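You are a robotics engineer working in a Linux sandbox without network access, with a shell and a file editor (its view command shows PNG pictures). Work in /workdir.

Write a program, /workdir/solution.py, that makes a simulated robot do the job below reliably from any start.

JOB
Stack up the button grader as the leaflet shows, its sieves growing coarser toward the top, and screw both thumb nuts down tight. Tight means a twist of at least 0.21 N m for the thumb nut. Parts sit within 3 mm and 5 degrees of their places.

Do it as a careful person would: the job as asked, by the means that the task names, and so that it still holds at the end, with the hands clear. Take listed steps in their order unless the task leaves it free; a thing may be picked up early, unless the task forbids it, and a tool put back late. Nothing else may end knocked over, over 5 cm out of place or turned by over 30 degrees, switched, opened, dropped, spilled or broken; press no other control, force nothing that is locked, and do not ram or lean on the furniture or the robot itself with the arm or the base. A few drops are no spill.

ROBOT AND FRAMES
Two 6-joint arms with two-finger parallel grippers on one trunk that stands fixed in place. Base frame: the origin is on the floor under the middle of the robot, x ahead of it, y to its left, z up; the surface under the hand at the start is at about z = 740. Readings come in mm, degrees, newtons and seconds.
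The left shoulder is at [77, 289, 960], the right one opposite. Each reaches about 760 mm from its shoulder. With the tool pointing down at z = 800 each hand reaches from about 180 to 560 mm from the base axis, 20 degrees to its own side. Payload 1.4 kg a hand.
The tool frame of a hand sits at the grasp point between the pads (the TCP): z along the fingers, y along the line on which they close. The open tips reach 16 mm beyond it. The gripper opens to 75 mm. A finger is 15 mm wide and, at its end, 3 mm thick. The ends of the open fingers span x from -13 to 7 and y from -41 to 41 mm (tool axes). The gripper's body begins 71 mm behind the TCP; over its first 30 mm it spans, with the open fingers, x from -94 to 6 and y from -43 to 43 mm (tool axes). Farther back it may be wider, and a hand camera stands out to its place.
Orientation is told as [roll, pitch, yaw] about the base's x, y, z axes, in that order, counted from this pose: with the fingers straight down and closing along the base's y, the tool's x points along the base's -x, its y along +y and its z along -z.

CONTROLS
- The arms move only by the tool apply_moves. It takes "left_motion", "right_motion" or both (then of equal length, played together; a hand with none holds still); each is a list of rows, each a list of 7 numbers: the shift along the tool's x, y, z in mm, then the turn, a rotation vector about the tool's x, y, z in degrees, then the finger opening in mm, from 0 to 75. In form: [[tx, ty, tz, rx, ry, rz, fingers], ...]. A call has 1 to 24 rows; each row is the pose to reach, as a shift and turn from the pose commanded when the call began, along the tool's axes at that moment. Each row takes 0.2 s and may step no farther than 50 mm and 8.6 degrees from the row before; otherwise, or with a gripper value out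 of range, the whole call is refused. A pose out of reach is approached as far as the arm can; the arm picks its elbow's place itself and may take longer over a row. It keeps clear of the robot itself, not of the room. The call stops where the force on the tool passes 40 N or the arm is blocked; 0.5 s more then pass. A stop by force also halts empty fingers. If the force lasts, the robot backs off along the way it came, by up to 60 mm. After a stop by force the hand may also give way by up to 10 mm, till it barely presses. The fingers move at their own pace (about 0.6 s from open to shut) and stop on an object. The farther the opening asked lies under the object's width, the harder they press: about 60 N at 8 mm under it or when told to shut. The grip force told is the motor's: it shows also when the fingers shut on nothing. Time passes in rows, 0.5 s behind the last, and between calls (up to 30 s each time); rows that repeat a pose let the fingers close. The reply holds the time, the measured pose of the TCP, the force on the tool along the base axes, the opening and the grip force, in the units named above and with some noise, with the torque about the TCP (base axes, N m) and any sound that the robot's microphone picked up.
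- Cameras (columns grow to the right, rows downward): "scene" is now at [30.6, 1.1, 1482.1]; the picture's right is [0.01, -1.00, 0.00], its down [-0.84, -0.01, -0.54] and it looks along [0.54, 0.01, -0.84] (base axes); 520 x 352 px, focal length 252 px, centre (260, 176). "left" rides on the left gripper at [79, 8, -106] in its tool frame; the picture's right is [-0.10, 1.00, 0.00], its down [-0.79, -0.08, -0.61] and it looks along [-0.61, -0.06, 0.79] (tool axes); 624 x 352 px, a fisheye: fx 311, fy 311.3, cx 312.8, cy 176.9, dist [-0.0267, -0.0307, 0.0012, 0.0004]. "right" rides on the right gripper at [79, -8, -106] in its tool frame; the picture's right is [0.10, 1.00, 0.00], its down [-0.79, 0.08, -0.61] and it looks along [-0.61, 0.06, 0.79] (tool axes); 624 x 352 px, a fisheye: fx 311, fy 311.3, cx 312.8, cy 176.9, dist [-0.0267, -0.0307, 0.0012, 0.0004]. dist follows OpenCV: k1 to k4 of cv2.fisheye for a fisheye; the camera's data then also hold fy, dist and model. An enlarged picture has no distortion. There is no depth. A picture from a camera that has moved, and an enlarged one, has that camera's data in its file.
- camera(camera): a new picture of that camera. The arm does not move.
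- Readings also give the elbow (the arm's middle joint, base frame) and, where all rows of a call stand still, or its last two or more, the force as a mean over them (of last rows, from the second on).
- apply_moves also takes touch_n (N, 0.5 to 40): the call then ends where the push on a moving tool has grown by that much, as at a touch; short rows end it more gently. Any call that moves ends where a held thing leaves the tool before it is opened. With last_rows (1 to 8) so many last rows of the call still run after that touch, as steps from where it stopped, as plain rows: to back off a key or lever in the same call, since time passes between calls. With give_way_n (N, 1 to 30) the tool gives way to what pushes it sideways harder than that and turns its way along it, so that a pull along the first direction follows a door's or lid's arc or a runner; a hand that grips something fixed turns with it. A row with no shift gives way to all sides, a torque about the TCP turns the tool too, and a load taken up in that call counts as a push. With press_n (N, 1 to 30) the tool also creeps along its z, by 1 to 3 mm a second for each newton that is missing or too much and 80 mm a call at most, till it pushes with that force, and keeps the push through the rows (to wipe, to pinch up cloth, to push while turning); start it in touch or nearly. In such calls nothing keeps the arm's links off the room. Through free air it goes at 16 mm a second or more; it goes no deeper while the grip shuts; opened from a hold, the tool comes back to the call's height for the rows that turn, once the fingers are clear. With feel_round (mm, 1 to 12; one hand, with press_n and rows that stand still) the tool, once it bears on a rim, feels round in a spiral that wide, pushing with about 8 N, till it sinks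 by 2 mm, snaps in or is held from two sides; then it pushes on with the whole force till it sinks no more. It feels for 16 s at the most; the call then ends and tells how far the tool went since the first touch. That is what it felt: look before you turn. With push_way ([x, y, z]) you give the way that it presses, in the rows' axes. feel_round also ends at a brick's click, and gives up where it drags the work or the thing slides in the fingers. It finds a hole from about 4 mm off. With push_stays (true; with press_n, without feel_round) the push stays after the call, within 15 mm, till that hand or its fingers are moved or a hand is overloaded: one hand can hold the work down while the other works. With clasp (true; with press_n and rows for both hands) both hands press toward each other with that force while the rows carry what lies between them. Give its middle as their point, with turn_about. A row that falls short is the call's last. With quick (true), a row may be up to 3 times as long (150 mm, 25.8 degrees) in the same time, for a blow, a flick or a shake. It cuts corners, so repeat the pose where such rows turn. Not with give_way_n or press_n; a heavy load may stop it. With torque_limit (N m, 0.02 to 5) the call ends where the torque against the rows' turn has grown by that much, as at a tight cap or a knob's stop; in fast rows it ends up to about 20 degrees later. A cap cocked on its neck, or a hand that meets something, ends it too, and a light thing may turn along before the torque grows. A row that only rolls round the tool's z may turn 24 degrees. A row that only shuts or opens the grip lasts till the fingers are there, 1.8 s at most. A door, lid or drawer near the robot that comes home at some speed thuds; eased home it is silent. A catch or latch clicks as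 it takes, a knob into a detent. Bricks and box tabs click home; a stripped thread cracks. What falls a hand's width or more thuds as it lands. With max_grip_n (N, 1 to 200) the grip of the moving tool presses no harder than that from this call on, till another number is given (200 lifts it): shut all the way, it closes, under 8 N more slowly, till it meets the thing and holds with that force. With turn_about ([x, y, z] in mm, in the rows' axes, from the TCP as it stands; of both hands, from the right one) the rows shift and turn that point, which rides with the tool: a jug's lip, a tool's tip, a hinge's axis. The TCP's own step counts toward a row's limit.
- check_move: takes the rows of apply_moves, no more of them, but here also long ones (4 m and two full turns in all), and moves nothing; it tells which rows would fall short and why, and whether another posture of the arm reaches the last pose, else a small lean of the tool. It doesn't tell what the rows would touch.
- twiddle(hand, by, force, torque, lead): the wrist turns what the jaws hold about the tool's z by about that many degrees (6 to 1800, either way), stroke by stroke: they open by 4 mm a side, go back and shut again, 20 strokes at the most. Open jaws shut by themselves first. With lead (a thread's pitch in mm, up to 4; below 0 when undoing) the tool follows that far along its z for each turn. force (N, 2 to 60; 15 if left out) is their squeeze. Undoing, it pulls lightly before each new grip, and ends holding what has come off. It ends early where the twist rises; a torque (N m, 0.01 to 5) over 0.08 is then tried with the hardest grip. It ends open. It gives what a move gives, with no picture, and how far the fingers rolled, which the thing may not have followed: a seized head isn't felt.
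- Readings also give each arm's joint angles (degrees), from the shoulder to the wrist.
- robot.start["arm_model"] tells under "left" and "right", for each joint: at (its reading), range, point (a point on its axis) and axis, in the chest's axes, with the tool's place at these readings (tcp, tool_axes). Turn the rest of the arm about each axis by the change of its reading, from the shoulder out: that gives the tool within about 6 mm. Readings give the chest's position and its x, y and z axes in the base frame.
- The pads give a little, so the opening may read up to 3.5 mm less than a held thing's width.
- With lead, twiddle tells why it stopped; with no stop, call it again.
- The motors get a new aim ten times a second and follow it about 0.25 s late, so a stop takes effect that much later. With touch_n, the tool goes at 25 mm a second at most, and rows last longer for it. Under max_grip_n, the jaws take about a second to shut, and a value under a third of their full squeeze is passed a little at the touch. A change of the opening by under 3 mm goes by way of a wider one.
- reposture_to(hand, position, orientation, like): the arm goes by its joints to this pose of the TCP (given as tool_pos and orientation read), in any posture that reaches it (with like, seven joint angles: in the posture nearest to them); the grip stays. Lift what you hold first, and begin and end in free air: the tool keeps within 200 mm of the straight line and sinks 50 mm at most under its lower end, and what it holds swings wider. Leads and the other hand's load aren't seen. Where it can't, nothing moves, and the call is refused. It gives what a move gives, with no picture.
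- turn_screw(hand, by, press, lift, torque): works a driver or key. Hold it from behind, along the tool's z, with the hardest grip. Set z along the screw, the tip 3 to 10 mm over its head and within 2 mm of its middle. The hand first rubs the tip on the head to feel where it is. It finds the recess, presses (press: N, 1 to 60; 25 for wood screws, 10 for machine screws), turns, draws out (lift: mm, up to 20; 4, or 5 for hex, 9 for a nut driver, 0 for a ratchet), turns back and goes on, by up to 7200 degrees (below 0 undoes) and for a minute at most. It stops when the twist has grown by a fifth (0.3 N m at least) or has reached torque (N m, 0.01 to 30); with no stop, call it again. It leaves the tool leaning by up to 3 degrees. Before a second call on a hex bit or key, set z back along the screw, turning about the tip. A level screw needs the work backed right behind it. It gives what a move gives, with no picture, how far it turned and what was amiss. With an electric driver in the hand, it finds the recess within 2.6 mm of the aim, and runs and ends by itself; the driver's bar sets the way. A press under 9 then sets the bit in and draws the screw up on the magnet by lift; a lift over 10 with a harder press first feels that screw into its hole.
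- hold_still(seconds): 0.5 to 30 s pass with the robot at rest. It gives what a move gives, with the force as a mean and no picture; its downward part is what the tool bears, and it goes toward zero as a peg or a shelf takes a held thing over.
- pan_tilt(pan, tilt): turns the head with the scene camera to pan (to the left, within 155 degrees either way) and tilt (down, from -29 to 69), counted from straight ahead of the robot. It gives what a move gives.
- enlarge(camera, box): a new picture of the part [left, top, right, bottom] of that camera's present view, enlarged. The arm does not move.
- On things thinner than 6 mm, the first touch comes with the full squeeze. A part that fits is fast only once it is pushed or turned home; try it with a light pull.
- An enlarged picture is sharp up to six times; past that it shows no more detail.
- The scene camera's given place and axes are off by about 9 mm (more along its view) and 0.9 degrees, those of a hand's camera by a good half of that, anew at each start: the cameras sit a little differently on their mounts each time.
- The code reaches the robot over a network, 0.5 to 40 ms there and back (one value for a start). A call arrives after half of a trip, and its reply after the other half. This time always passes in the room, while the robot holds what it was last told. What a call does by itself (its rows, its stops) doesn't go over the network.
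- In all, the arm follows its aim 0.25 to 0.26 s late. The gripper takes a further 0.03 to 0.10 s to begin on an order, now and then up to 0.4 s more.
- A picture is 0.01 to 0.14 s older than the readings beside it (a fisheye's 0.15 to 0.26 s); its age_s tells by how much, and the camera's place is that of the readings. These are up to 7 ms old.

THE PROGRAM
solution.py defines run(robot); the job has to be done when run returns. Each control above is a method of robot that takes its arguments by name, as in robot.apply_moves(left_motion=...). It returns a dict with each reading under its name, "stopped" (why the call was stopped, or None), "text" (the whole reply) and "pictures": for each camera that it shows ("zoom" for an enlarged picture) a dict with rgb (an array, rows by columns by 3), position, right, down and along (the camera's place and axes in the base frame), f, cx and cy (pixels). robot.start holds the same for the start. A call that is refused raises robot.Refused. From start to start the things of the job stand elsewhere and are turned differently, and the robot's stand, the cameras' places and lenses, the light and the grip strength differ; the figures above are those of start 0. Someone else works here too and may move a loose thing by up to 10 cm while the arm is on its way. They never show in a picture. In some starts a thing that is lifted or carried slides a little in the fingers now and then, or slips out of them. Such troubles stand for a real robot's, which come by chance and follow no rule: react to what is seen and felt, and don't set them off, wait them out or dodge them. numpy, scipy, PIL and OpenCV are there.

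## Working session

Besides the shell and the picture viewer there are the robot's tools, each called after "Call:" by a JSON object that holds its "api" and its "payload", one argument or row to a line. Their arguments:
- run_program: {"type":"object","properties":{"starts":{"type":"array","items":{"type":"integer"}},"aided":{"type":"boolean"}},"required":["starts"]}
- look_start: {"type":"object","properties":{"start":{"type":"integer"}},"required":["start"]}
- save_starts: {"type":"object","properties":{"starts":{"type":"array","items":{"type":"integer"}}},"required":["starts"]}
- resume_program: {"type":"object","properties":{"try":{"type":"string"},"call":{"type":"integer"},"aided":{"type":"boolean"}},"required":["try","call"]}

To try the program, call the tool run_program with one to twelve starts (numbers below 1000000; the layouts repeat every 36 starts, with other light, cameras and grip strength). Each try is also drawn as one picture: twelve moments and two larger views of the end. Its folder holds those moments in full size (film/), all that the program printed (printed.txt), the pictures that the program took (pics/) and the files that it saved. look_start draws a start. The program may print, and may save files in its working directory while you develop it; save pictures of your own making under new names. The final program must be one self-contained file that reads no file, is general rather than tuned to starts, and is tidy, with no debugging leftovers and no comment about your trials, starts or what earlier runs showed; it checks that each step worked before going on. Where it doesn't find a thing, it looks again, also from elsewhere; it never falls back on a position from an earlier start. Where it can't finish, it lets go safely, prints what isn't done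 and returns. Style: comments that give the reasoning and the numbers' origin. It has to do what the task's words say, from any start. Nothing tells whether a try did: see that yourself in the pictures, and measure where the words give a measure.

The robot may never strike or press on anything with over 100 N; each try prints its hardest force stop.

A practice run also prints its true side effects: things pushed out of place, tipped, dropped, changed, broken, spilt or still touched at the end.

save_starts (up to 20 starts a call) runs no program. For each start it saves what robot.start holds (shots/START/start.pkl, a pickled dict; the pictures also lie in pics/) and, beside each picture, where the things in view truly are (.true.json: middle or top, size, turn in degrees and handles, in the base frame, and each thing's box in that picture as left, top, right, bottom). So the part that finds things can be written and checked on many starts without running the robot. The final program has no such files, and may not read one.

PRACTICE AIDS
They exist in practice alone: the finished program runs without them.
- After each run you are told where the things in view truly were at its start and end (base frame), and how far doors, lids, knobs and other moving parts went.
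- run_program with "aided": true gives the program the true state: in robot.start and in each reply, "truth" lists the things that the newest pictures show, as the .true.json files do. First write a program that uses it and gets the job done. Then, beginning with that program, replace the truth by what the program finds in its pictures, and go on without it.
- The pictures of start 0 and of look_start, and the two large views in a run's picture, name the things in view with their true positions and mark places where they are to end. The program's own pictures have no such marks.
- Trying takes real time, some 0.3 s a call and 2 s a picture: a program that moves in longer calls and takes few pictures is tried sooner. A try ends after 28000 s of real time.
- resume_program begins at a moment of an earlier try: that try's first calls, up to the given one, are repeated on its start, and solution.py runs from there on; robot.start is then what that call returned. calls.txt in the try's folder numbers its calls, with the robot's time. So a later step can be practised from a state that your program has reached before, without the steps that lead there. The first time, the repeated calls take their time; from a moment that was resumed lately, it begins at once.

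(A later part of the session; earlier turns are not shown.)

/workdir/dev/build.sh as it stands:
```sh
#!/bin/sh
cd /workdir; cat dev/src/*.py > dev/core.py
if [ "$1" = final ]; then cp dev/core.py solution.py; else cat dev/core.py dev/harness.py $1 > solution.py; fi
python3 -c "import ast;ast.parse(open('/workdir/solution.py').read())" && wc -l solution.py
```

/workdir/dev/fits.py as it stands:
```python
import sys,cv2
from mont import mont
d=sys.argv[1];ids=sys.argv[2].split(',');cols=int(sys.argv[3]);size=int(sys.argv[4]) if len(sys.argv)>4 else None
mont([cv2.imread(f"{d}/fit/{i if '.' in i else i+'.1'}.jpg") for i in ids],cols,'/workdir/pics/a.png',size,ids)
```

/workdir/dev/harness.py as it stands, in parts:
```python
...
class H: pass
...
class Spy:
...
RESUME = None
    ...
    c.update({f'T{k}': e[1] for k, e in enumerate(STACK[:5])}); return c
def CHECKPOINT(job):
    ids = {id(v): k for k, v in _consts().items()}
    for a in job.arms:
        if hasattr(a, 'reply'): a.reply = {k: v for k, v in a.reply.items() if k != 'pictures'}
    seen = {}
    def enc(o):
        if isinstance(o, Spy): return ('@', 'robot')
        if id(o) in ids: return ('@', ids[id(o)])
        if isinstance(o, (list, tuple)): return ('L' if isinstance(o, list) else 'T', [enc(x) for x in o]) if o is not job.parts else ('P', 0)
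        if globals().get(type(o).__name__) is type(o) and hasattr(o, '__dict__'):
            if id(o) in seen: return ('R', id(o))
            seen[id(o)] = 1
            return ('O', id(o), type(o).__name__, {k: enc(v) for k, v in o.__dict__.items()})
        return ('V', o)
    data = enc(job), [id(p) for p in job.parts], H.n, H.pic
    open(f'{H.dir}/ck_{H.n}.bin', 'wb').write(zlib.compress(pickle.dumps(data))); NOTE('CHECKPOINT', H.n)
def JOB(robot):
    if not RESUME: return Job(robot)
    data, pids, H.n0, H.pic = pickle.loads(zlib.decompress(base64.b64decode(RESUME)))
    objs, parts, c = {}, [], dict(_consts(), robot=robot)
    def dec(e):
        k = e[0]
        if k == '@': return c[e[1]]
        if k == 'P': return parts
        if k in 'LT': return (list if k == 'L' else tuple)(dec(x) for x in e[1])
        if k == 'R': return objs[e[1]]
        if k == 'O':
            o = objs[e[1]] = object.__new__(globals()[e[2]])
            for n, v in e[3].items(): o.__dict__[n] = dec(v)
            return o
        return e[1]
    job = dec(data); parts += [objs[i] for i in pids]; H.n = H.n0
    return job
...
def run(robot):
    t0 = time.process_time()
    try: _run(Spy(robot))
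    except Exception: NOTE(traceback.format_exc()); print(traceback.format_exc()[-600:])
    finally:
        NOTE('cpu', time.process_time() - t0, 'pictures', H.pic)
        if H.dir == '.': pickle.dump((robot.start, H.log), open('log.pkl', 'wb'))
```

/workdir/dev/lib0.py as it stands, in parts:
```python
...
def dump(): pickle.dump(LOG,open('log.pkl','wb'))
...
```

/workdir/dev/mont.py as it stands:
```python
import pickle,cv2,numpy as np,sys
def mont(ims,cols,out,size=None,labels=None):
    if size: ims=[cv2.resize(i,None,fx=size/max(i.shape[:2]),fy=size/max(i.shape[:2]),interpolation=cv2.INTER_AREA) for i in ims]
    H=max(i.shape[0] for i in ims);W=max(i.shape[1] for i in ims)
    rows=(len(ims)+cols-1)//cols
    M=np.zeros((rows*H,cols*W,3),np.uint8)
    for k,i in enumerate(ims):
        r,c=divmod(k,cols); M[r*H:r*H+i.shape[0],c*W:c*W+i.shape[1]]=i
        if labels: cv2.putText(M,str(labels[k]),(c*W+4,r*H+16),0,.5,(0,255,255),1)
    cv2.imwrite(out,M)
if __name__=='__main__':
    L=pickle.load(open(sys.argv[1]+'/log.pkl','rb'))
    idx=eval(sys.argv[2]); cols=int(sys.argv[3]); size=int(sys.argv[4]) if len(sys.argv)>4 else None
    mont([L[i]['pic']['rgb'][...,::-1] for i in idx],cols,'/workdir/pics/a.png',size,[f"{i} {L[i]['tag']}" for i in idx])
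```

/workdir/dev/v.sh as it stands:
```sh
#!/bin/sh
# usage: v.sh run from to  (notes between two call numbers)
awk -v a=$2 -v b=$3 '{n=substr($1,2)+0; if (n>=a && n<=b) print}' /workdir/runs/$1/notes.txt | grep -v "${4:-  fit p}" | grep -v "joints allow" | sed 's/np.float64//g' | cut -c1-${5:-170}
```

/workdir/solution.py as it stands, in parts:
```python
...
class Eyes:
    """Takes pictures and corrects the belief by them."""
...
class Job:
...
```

View /workdir/pics/a.png

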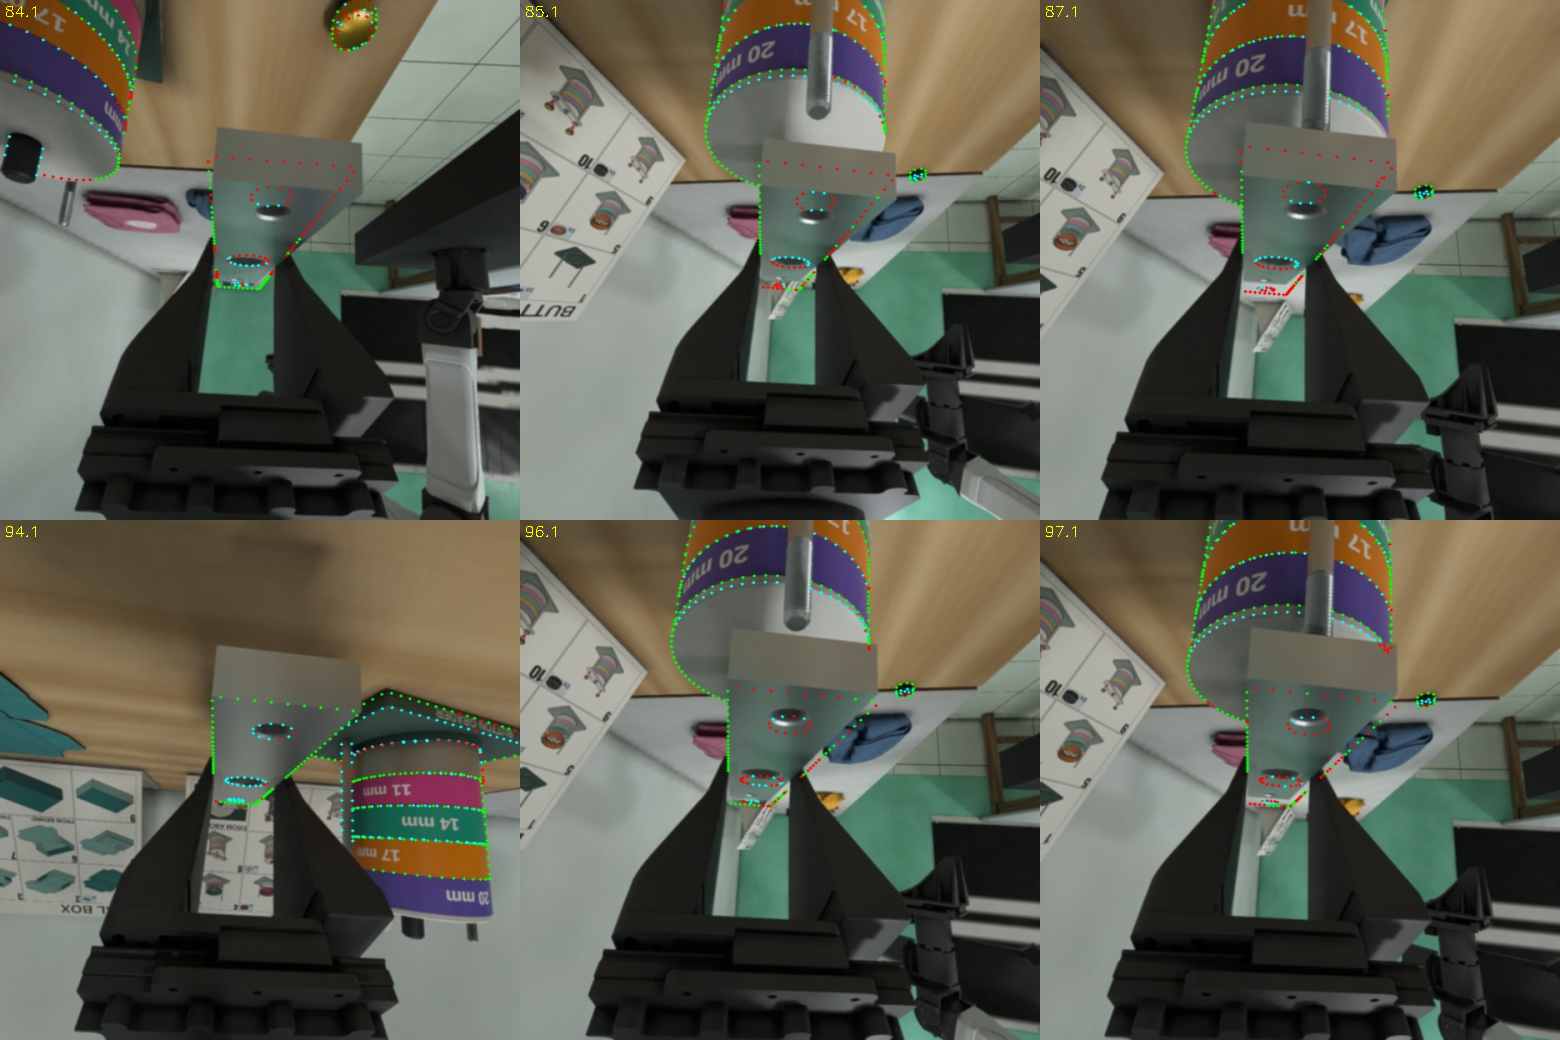

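```bash
cd /workdir; dev/v.sh 023_start1 98 160 xxx | grep "fit p" | cut -c1-150 | head -24; dev/v.sh 023_start1 683 750 xxx | grep -E "fit p|err" | cut -c1-150 | head -24
```

```text
[101 164s]   fit p38.1 left f=469 pink=0.66
[104 169s]   fit p39.1 left f=313 pink=0.70 teal=1.00 purp=1.00
[115 182s]   fit p46.1 scene f=710 base=1.00
[119 194s]   fit p47.1 left f=313 base=1.00 pink=0.60 teal=1.00 purp=1.00
[122 198s]   fit p48.1 left f=451 base=0.97 catc=1.00 pink=0.69 purp=0.93
[125 202s]   fit p49.1 left f=439 base=0.93 catc=0.26 pink=0.72 purp=0.93
[125 202s]   fit p49.2 left f=439 base=0.98 pink=0.71 purp=0.93
[125 202s]   fit p49.3 left f=439 catc=0.40
[125 202s]   fit p49.4 left f=439 catc=0.37
[129 209s]   fit p50.1 left f=426 base=0.93 catc=0.17 pink=0.55 purp=0.91
[129 209s]   fit p50.2 left f=426 base=0.93 pink=0.55 purp=0.93
[129 209s]   fit p50.3 left f=426 catc=0.17
[129 209s]   fit p50.4 left f=426 catc=0.29
[132 212s]   fit p51.1 left f=450 base=1.00 catc=0.95 pink=0.67 purp=0.94
[135 215s]   fit p52.1 left f=436 base=0.95 catc=0.26 pink=0.71 purp=0.93
[135 215s]   fit p52.2 left f=436 base=0.95 pink=0.71 purp=0.93
[135 215s]   fit p52.3 left f=436 catc=0.44
[135 215s]   fit p52.4 left f=436 catc=0.42
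[139 222s]   fit p53.1 left f=421 base=0.95 catc=0.17 pink=0.55 purp=0.93
[139 222s]   fit p53.2 left f=421 base=0.95 pink=0.54 purp=0.93
[139 222s]   fit p53.3 left f=421 catc=0.21
[139 222s]   fit p53.4 left f=421 catc=0.14
[142 225s]   fit p54.1 left f=449 base=0.97 catc=0.95 pink=0.74 purp=0.90
[145 228s]   fit p55.1 left f=433 base=0.97 catc=0.28 pink=0.73 purp=0.93
[683 1018s]   fit p183.1 right f=785 thum=0.61
[683 1018s]   err thum(5.7,21.1,-0.0 t1)
[686 1023s]   fit p184.1 right f=419 base=0.88 pink=0.40 teal=0.31 oran=0.74 lid=0.96 clam=0.99 coll=1.00 coll=0.95 thum=0.64
[686 1023s]   fit p184.2 right f=419 base=0.88 oran=0.74 lid=0.94 clam=0.99 coll=1.00 coll=0.95 thum=0.64
[689 1026s]   fit p185.1 right f=748 lid=0.98 clam=0.99 coll=1.00 thum=0.63
[689 1026s]   err coll(7.0,22.2,-0.5) thum(5.2,21.4,0.5)
[694 1032s]   fit p186.1 right f=762 lid=0.98 clam=0.99 coll=1.00 thum=0.66
[694 1032s]   err coll(7.0,22.3,-0.5) thum(5.6,22.0,0.3)
[698 1038s]   fit p187.1 right f=765 lid=0.98 clam=0.97 coll=1.00 thum=0.64
[698 1038s]   err coll(7.0,22.3,-0.5) thum(4.9,21.4,0.8 t2)
[701 1041s]   fit p188.1 right f=756 lid=0.94 clam=1.00 coll=1.00 thum=0.66
[701 1041s]   err coll(7.0,22.2,-0.5) thum(5.1,21.6,0.4)
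[704 1044s]   fit p189.1 right f=764 lid=0.98 clam=0.97 coll=1.00 thum=0.66
[704 1044s]   err coll(7.0,22.2,-0.5) thum(4.7,21.8,0.5 t1)
[708 1050s]   fit p190.1 right f=766 lid=0.98 clam=0.94 coll=1.00 thum=0.67
[708 1050s]   err coll(6.9,22.3,-0.5) thum(5.5,21.5,0.7 t2)
[711 1053s]   fit p191.1 right f=754 lid=0.98 clam=0.99 coll=1.00 thum=0.63
[711 1053s]   err coll(7.0,22.3,-0.5) thum(5.4,21.4,1.2)
[716 1059s]   fit p192.1 right f=761 lid=1.00 clam=0.97 coll=1.00 thum=0.67
[716 1059s]   err coll(7.0,22.3,-0.5) thum(4.7,21.0,0.9 t1)
[720 1066s]   fit p193.1 right f=764 lid=1.00 clam=0.96 coll=1.00 thum=0.69
[720 1066s]   err coll(7.0,22.3,-0.5) thum(5.1,21.2,0.8 t2)
[723 1068s]   fit p194.1 right f=753 lid=0.98 clam=0.99 coll=1.00 thum=0.63
[723 1068s]   err coll(7.0,22.3,-0.5) thum(5.0,21.0,0.5)
```

```bash
cd /workdir/dev; python3 fits.py ../runs/023_start1 39.1,48.1,49.1,183.1,186.1,189.1 3 560
```

```text
(no output)
```

View /workdir/pics/a.png

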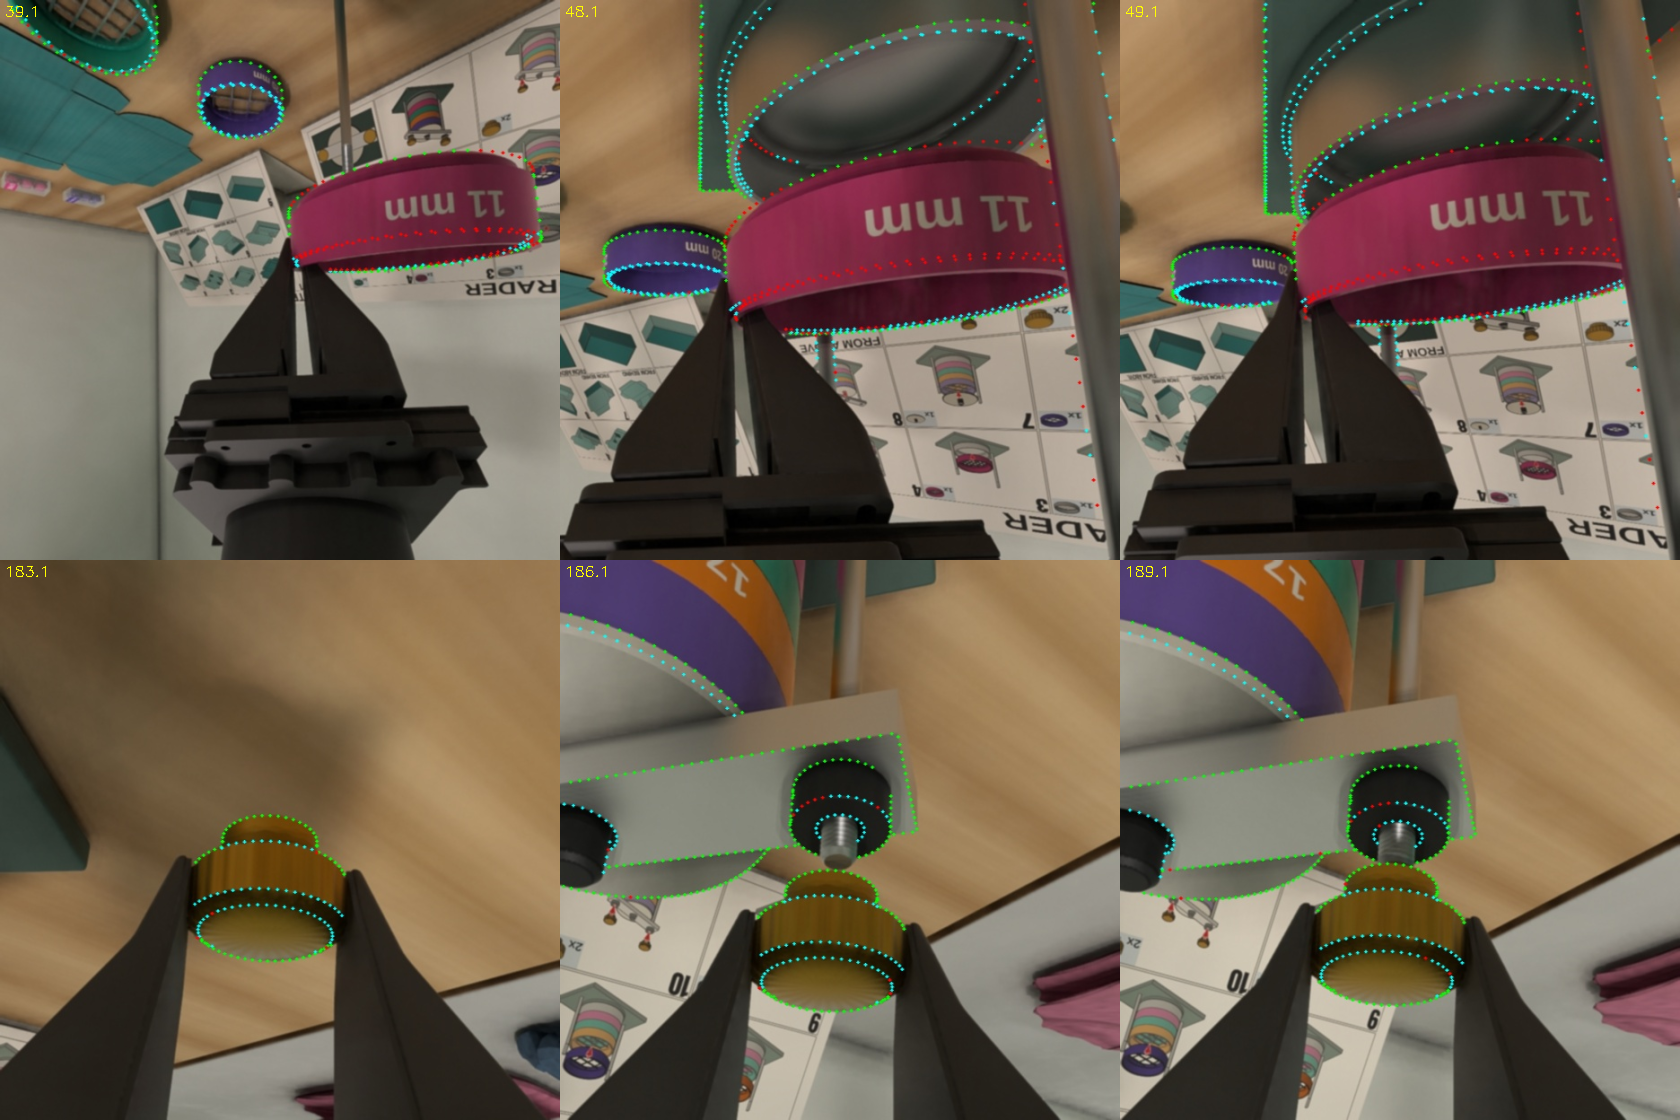

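```bash
cd /workdir; cat dev/replay.py; ls runs/023_start1 | grep -v ck_ | head; cp solution.py dev/sol023.py; df -h . | tail -1; free -g | head -2; dev/v.sh 023_start2 700 1000 | grep -E "TEXT|TROUBLE|SWEEP|TWIST|watch"
```

```text
import sys,pickle,os,shutil
sys.path.insert(0,'/workdir')
import solution as S
class Done(BaseException): pass
class Fake:
    class Refused(Exception): pass
    def __init__(s,d): s.start,s.log=pickle.load(open(d+'/log.pkl','rb'));s.i=0
    def __getattr__(s,name):
        def f(**k):
            if s.i>=len(s.log) or s.log[s.i][0]!=name: print('replay ends at',s.i,name); raise Done()
            r=s.log[s.i][2];s.i+=1
            if isinstance(r,str): raise s.Refused(r)
            return r
        return f
if __name__=='__main__':
    S.H.dir='/workdir/pics/replay';shutil.rmtree(S.H.dir,ignore_errors=True);os.makedirs(S.H.dir)
    try: S.run(Fake(sys.argv[1]))
    except Done: pass
calls.txt
film
film.png
fit
log.pkl
notes.txt
pics
printed.txt
solution.py
/dev/vda        252G  3.7G   78G   5% /
               total        used        free      shared  buff/cache   available
Mem:               3           0           3           0           0           3
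[708 1168s] watch ['lid', 'clam', 'coll', 'thum'] 4.63 4.78
[729 1210s] watch ['lid', 'clam', 'coll', 'thum'] 3.44 3.51
[750 1251s] watch ['lid', 'clam', 'coll', 'thum'] 2.17 2.19
[771 1292s] watch ['lid', 'clam', 'coll', 'thum'] 0.86 0.89
[779 1307s] SWEEP 0.85 ('right', 35, ((32.0), 30, 0)) [-32.  96.]
[789 1331s] watch ['oran', 'clam', 'coll', 'coll', 'thum', 'thum'] 0.41 0.42
[807 1351s] TWIST 0.11 idle 0.1 -0.0
[809 1355s] SWEEP 0.85 ('left', 35, ((-24.0), 30, 0)) [-88.  40.]
[819 1378s] watch ['lid', 'clam', 'coll', 'thum'] 0.71 0.44
[837 1398s] TWIST -0.0 idle 0.1 0.02
[839 1402s] SWEEP 0.85 ('right', 35, ((32.0), 30, 0)) [-32.  96.]
[849 1426s] watch ['oran', 'clam', 'coll', 'coll', 'thum', 'thum'] 0.12 0.24
[859 1438s] TWIST 0.33 idle 0.1 0.05
[861 1440s] SWEEP 0.85 ('left', 35, ((-24.0), 30, 0)) [-88.  40.]
[871 1464s] watch ['lid', 'clam', 'coll', 'thum'] 0.13 0.1
[889 1483s] TWIST 0.09 idle 0.1 -0.32
[891 1487s] SWEEP 0.85 ('left', 35, ((-24.0), 30, 0)) [-88.  40.]
[897 1494s] watch ['lid', 'clam', 'coll', 'thum'] -0.28 -0.16
[907 1507s]   TEXT left hand out of reach, approached as far as the arm can: row 1 (row 1: the arm can't take that pose from this posture; short by 0.0 mm and 4.0 degrees
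[908 1508s] TROUBLE the left arm stopped: out of reach
[909 1510s] SWEEP 0.85 ('left', 35, ((-24.0), 30, 0)) [-88.  40.]
[915 1517s] watch ['lid', 'clam', 'coll', 'thum'] -0.31 -0.23
[921 1526s]   TEXT left hand out of reach, approached as far as the arm can: row 1 (row 1: the arm can't take that pose from this posture; short by 0.0 mm and 3.0 degrees
[922 1526s] TROUBLE the left arm stopped: out of reach
[923 1530s] SWEEP 0.85 ('left', 35, ((-24.0), 30, 0)) [-88.  40.]
[929 1537s] watch ['lid', 'clam', 'coll', 'thum'] -0.29 -0.2
[935 1546s]   TEXT left hand out of reach, approached as far as the arm can: row 1 (row 1: the arm can't take that pose from this posture; short by 0.0 mm and 4.0 degrees
[936 1547s] TROUBLE the left arm stopped: out of reach
[937 1550s] SWEEP 0.85 ('left', 35, ((-24.0), 30, 0)) [-88.  40.]
[943 1557s] watch ['lid', 'clam', 'coll', 'thum'] -0.26 -0.18
[949 1565s] TWIST 0.39 idle 0.1 -0.27
```

```bash
cd /workdir; dev/v.sh 023_start2 845 960 | grep -E "turn|TEXT|TWIST" | cut -c1-60,100-260 | awk '{print $1,$3,$4,$5}' | tr '\n' ';' | cut -c1-3000; echo; python3 - <<'E'
import pickle
st,log=pickle.load(open('runs/023_start2/log.pkl','rb'))
n=0
for name,k,r in log:
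    if isinstance(r,str): continue
    n+=1
    if 899<=n<=909: print(n,name,r.get('left_joint angles'),r.get('left_moment'),r.get('left_wrist_force'),r.get('left_orientation'))
print(st['arm_model']['left']['range'])
E
```

```text
[852 turn 88.0 0.21;[853 turn 80.0 0.35;[854 turn 72.0 0.38;[855 turn 64.0 0.27;[856 turn 56.0 0.42;[857 turn 48.0 0.5;[858 turn 40.0 0.38;[859 TWIST 0.33 idle;[874 turn 32.0 0.11;[875 turn 24.0 0.17;[876 turn 16.0 0.21;[877 turn 8.0 0.12;[878 turn 0.0 0.24;[879 turn -8.0 0.21;[880 turn -16.0 0.17;[881 turn -24.0 0.23;[882 turn -32.0 0.23;[883 turn -40.0 0.23;[884 turn -48.0 0.2;[885 turn -56.0 0.21;[886 turn -64.0 0.21;[887 turn -72.0 0.11;[888 turn -80.0 0.25;[889 TWIST 0.09 idle;[900 turn 32.0 0.17;[901 turn 24.0 0.21;[902 turn 16.0 0.38;[903 turn 8.0 0.28;[904 turn 0.0 0.31;[905 turn -8.0 0.34;[906 turn -16.0 0.79;[907 TEXT left hand;[918 turn 32.0 0.38;[919 turn 24.0 0.6;[920 turn 16.0 0.67;[921 TEXT left hand;[932 turn 32.0 0.4;[933 turn 24.0 0.67;[934 turn 16.0 0.89;[935 TEXT left hand;[946 turn 32.0 0.21;[947 turn 24.0 0.56;[948 turn 16.0 0.71;[949 TWIST 0.39 idle;

899 apply_moves [31.7, 52.8, 0.0, 40.8, 75.4, 126.1, 70.5] [-0.27, -0.23, -0.02] [-3.3, 2.5, -0.9] [0.9, -37.6, 42.1]
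900 apply_moves [31.1, 46.9, 0.0, 51.9, 65.2, 124.0, 61.4] [0.17, 0.05, 0.17] [4.7, -5.1, 2.6] [1.0, -37.2, 35.0]
901 apply_moves [30.5, 42.8, 0.0, 59.3, 57.5, 121.3, 52.9] [0.17, 0.03, 0.21] [3.7, -4.7, 2.7] [1.2, -36.8, 27.7]
902 apply_moves [29.9, 39.5, 0.0, 65.4, 50.7, 117.9, 44.1] [0.19, 0.34, 0.38] [8.7, -9.3, 2.4] [1.3, -36.3, 19.9]
903 apply_moves [29.1, 37.2, 0.0, 69.8, 45.6, 113.8, 35.9] [0.04, -0.13, 0.28] [-1.3, -1.8, 1.0] [1.4, -35.6, 12.2]
904 apply_moves [28.2, 35.1, 0.0, 73.5, 41.3, 109.1, 27.7] [0.08, 0.16, 0.31] [5.5, -4.5, 2.4] [1.2, -35.2, 4.3]
905 apply_moves [27.2, 34.0, 0.0, 75.6, 38.7, 104.6, 20.5] [0.03, -0.07, 0.34] [2.6, -3.3, 2.6] [1.1, -34.6, -2.9]
906 apply_moves [26.2, 33.0, 0.0, 77.3, 36.5, 99.9, 13.9] [0.31, 0.18, 0.79] [6.8, -6.8, 3.3] [0.6, -34.4, -9.5]
907 apply_moves [26.4, 33.1, 0.0, 77.3, 36.6, 100.3, 14.2] [0.03, 0.01, 0.02] [0.1, 0.3, 0.1] [0.8, -34.4, -9.4]
908 reposture_to [26.4, 33.1, 0.0, 77.3, 36.6, 100.3, 14.2] [0.03, 0.01, 0.01] [-0.7, -0.2, -0.4] [0.8, -34.4, -9.4]
909 apply_moves [24.9, 32.6, 0.0, 71.5, 42.4, 93.3, 3.9] [0.0, -0.05, 0.06] [-1.4, -0.6, -1.8] [0.7, -33.6, -20.2]
[[-148.0, 173.0], [-88.0, 118.0], [0.0, 0.0], [2.0, 175.0], [-88.0, 88.0], [2.0, 178.0], [-118.0, 118.0]]
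```

```bash
cd /workdir; python3 - <<'E'
s=open('dev/harness.py').read()
s=s.replace('''def CHECKPOINT(job):
    ids =''','''def ENCODE(job):
    ids =''').replace('''    data = enc(job), [id(p) for p in job.parts], H.n, H.pic
    open(''','''    return enc(job), [id(p) for p in job.parts], H.n, H.pic
def CHECKPOINT(job):
    data = ENCODE(job)
    open(''').replace('''    data, pids, H.n0, H.pic = pickle.loads(zlib.decompress(base64.b64decode(RESUME)))
''','''    return DECODE(pickle.loads(zlib.decompress(base64.b64decode(RESUME))), robot)
def DECODE(blob, robot):
    data, pids, H.n0, H.pic = blob
''')
open('dev/harness.py','w').write(s)
E
dev/build.sh; cp solution.py dev/sol023.py
cat > dev/snap.py <<'E'
# usage: snap.py module run  -> snaps/run.pkl : state before every hand look
import sys,pickle,os,importlib,zlib
S=importlib.import_module(sys.argv[1]);d='/workdir/runs/'+sys.argv[2]
class Done(BaseException): pass
class Fake:
    class Refused(Exception): pass
    def __init__(s,d): s.start,s.log=pickle.load(open(d+'/log.pkl','rb'));s.i=0
    def __getattr__(s,name):
        def f(**k):
            if s.i>=len(s.log) or s.log[s.i][0]!=name: print('replay ends at',s.i,name); raise Done()
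            r=s.log[s.i][2];s.i+=1
            if isinstance(r,str): raise s.Refused(r)
            s.last=r
            return r
        return f
S.H.dir='/workdir/pics/replay'+sys.argv[2];os.makedirs(S.H.dir,exist_ok=True);S.Eyes.absorb=S._absorb;S.CHECKPOINT=lambda j:0
F=Fake(d);out=[];J=[]
_i=S.Job.__init__
def init(self,r): _i(self,r);J.append(self)
S.Job.__init__=init
_s=S.Eyes.study
def study(self,sight,wanted=()):
    j=J[0];keep=j.room.foreign,j.room.floor,j.eyes.table,j.eyes.clear;j.room.foreign=j.room.floor=j.eyes.table=j.eyes.clear=None
    out.append(dict(pic=S.H.pic,n=S.H.n,job=zlib.compress(pickle.dumps(S.ENCODE(j))),cam=sight.camera.name,picture=F.last['pictures']['zoom'],wanted=[j.parts.index(p) for p in wanted],truth=S.H.truth))
    j.room.foreign,j.room.floor,j.eyes.table,j.eyes.clear=keep
    return _s(self,sight,wanted)
S.Eyes.study=study
try: S.run(Fake.__new__(Fake) if 0 else F)
except Done: pass
os.makedirs('/workdir/snaps',exist_ok=True);pickle.dump(out,open('/workdir/snaps/'+sys.argv[2]+'.pkl','wb'));print(len(out),F.i,len(F.log))
E
cd dev; export OMP_NUM_THREADS=1 OPENBLAS_NUM_THREADS=1; (python3 snap.py sol023 023_start1 | tail -2 & python3 snap.py sol023 023_start2 | tail -2; wait; python3 snap.py sol023 023_start7 | tail -1)
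```

```text
1955 solution.py
Mishap: the thumb nut does not go into its seat.
201 1137 1137
Mishap: the left arm stopped: out of reach.
159 954 954
96 516 516
```

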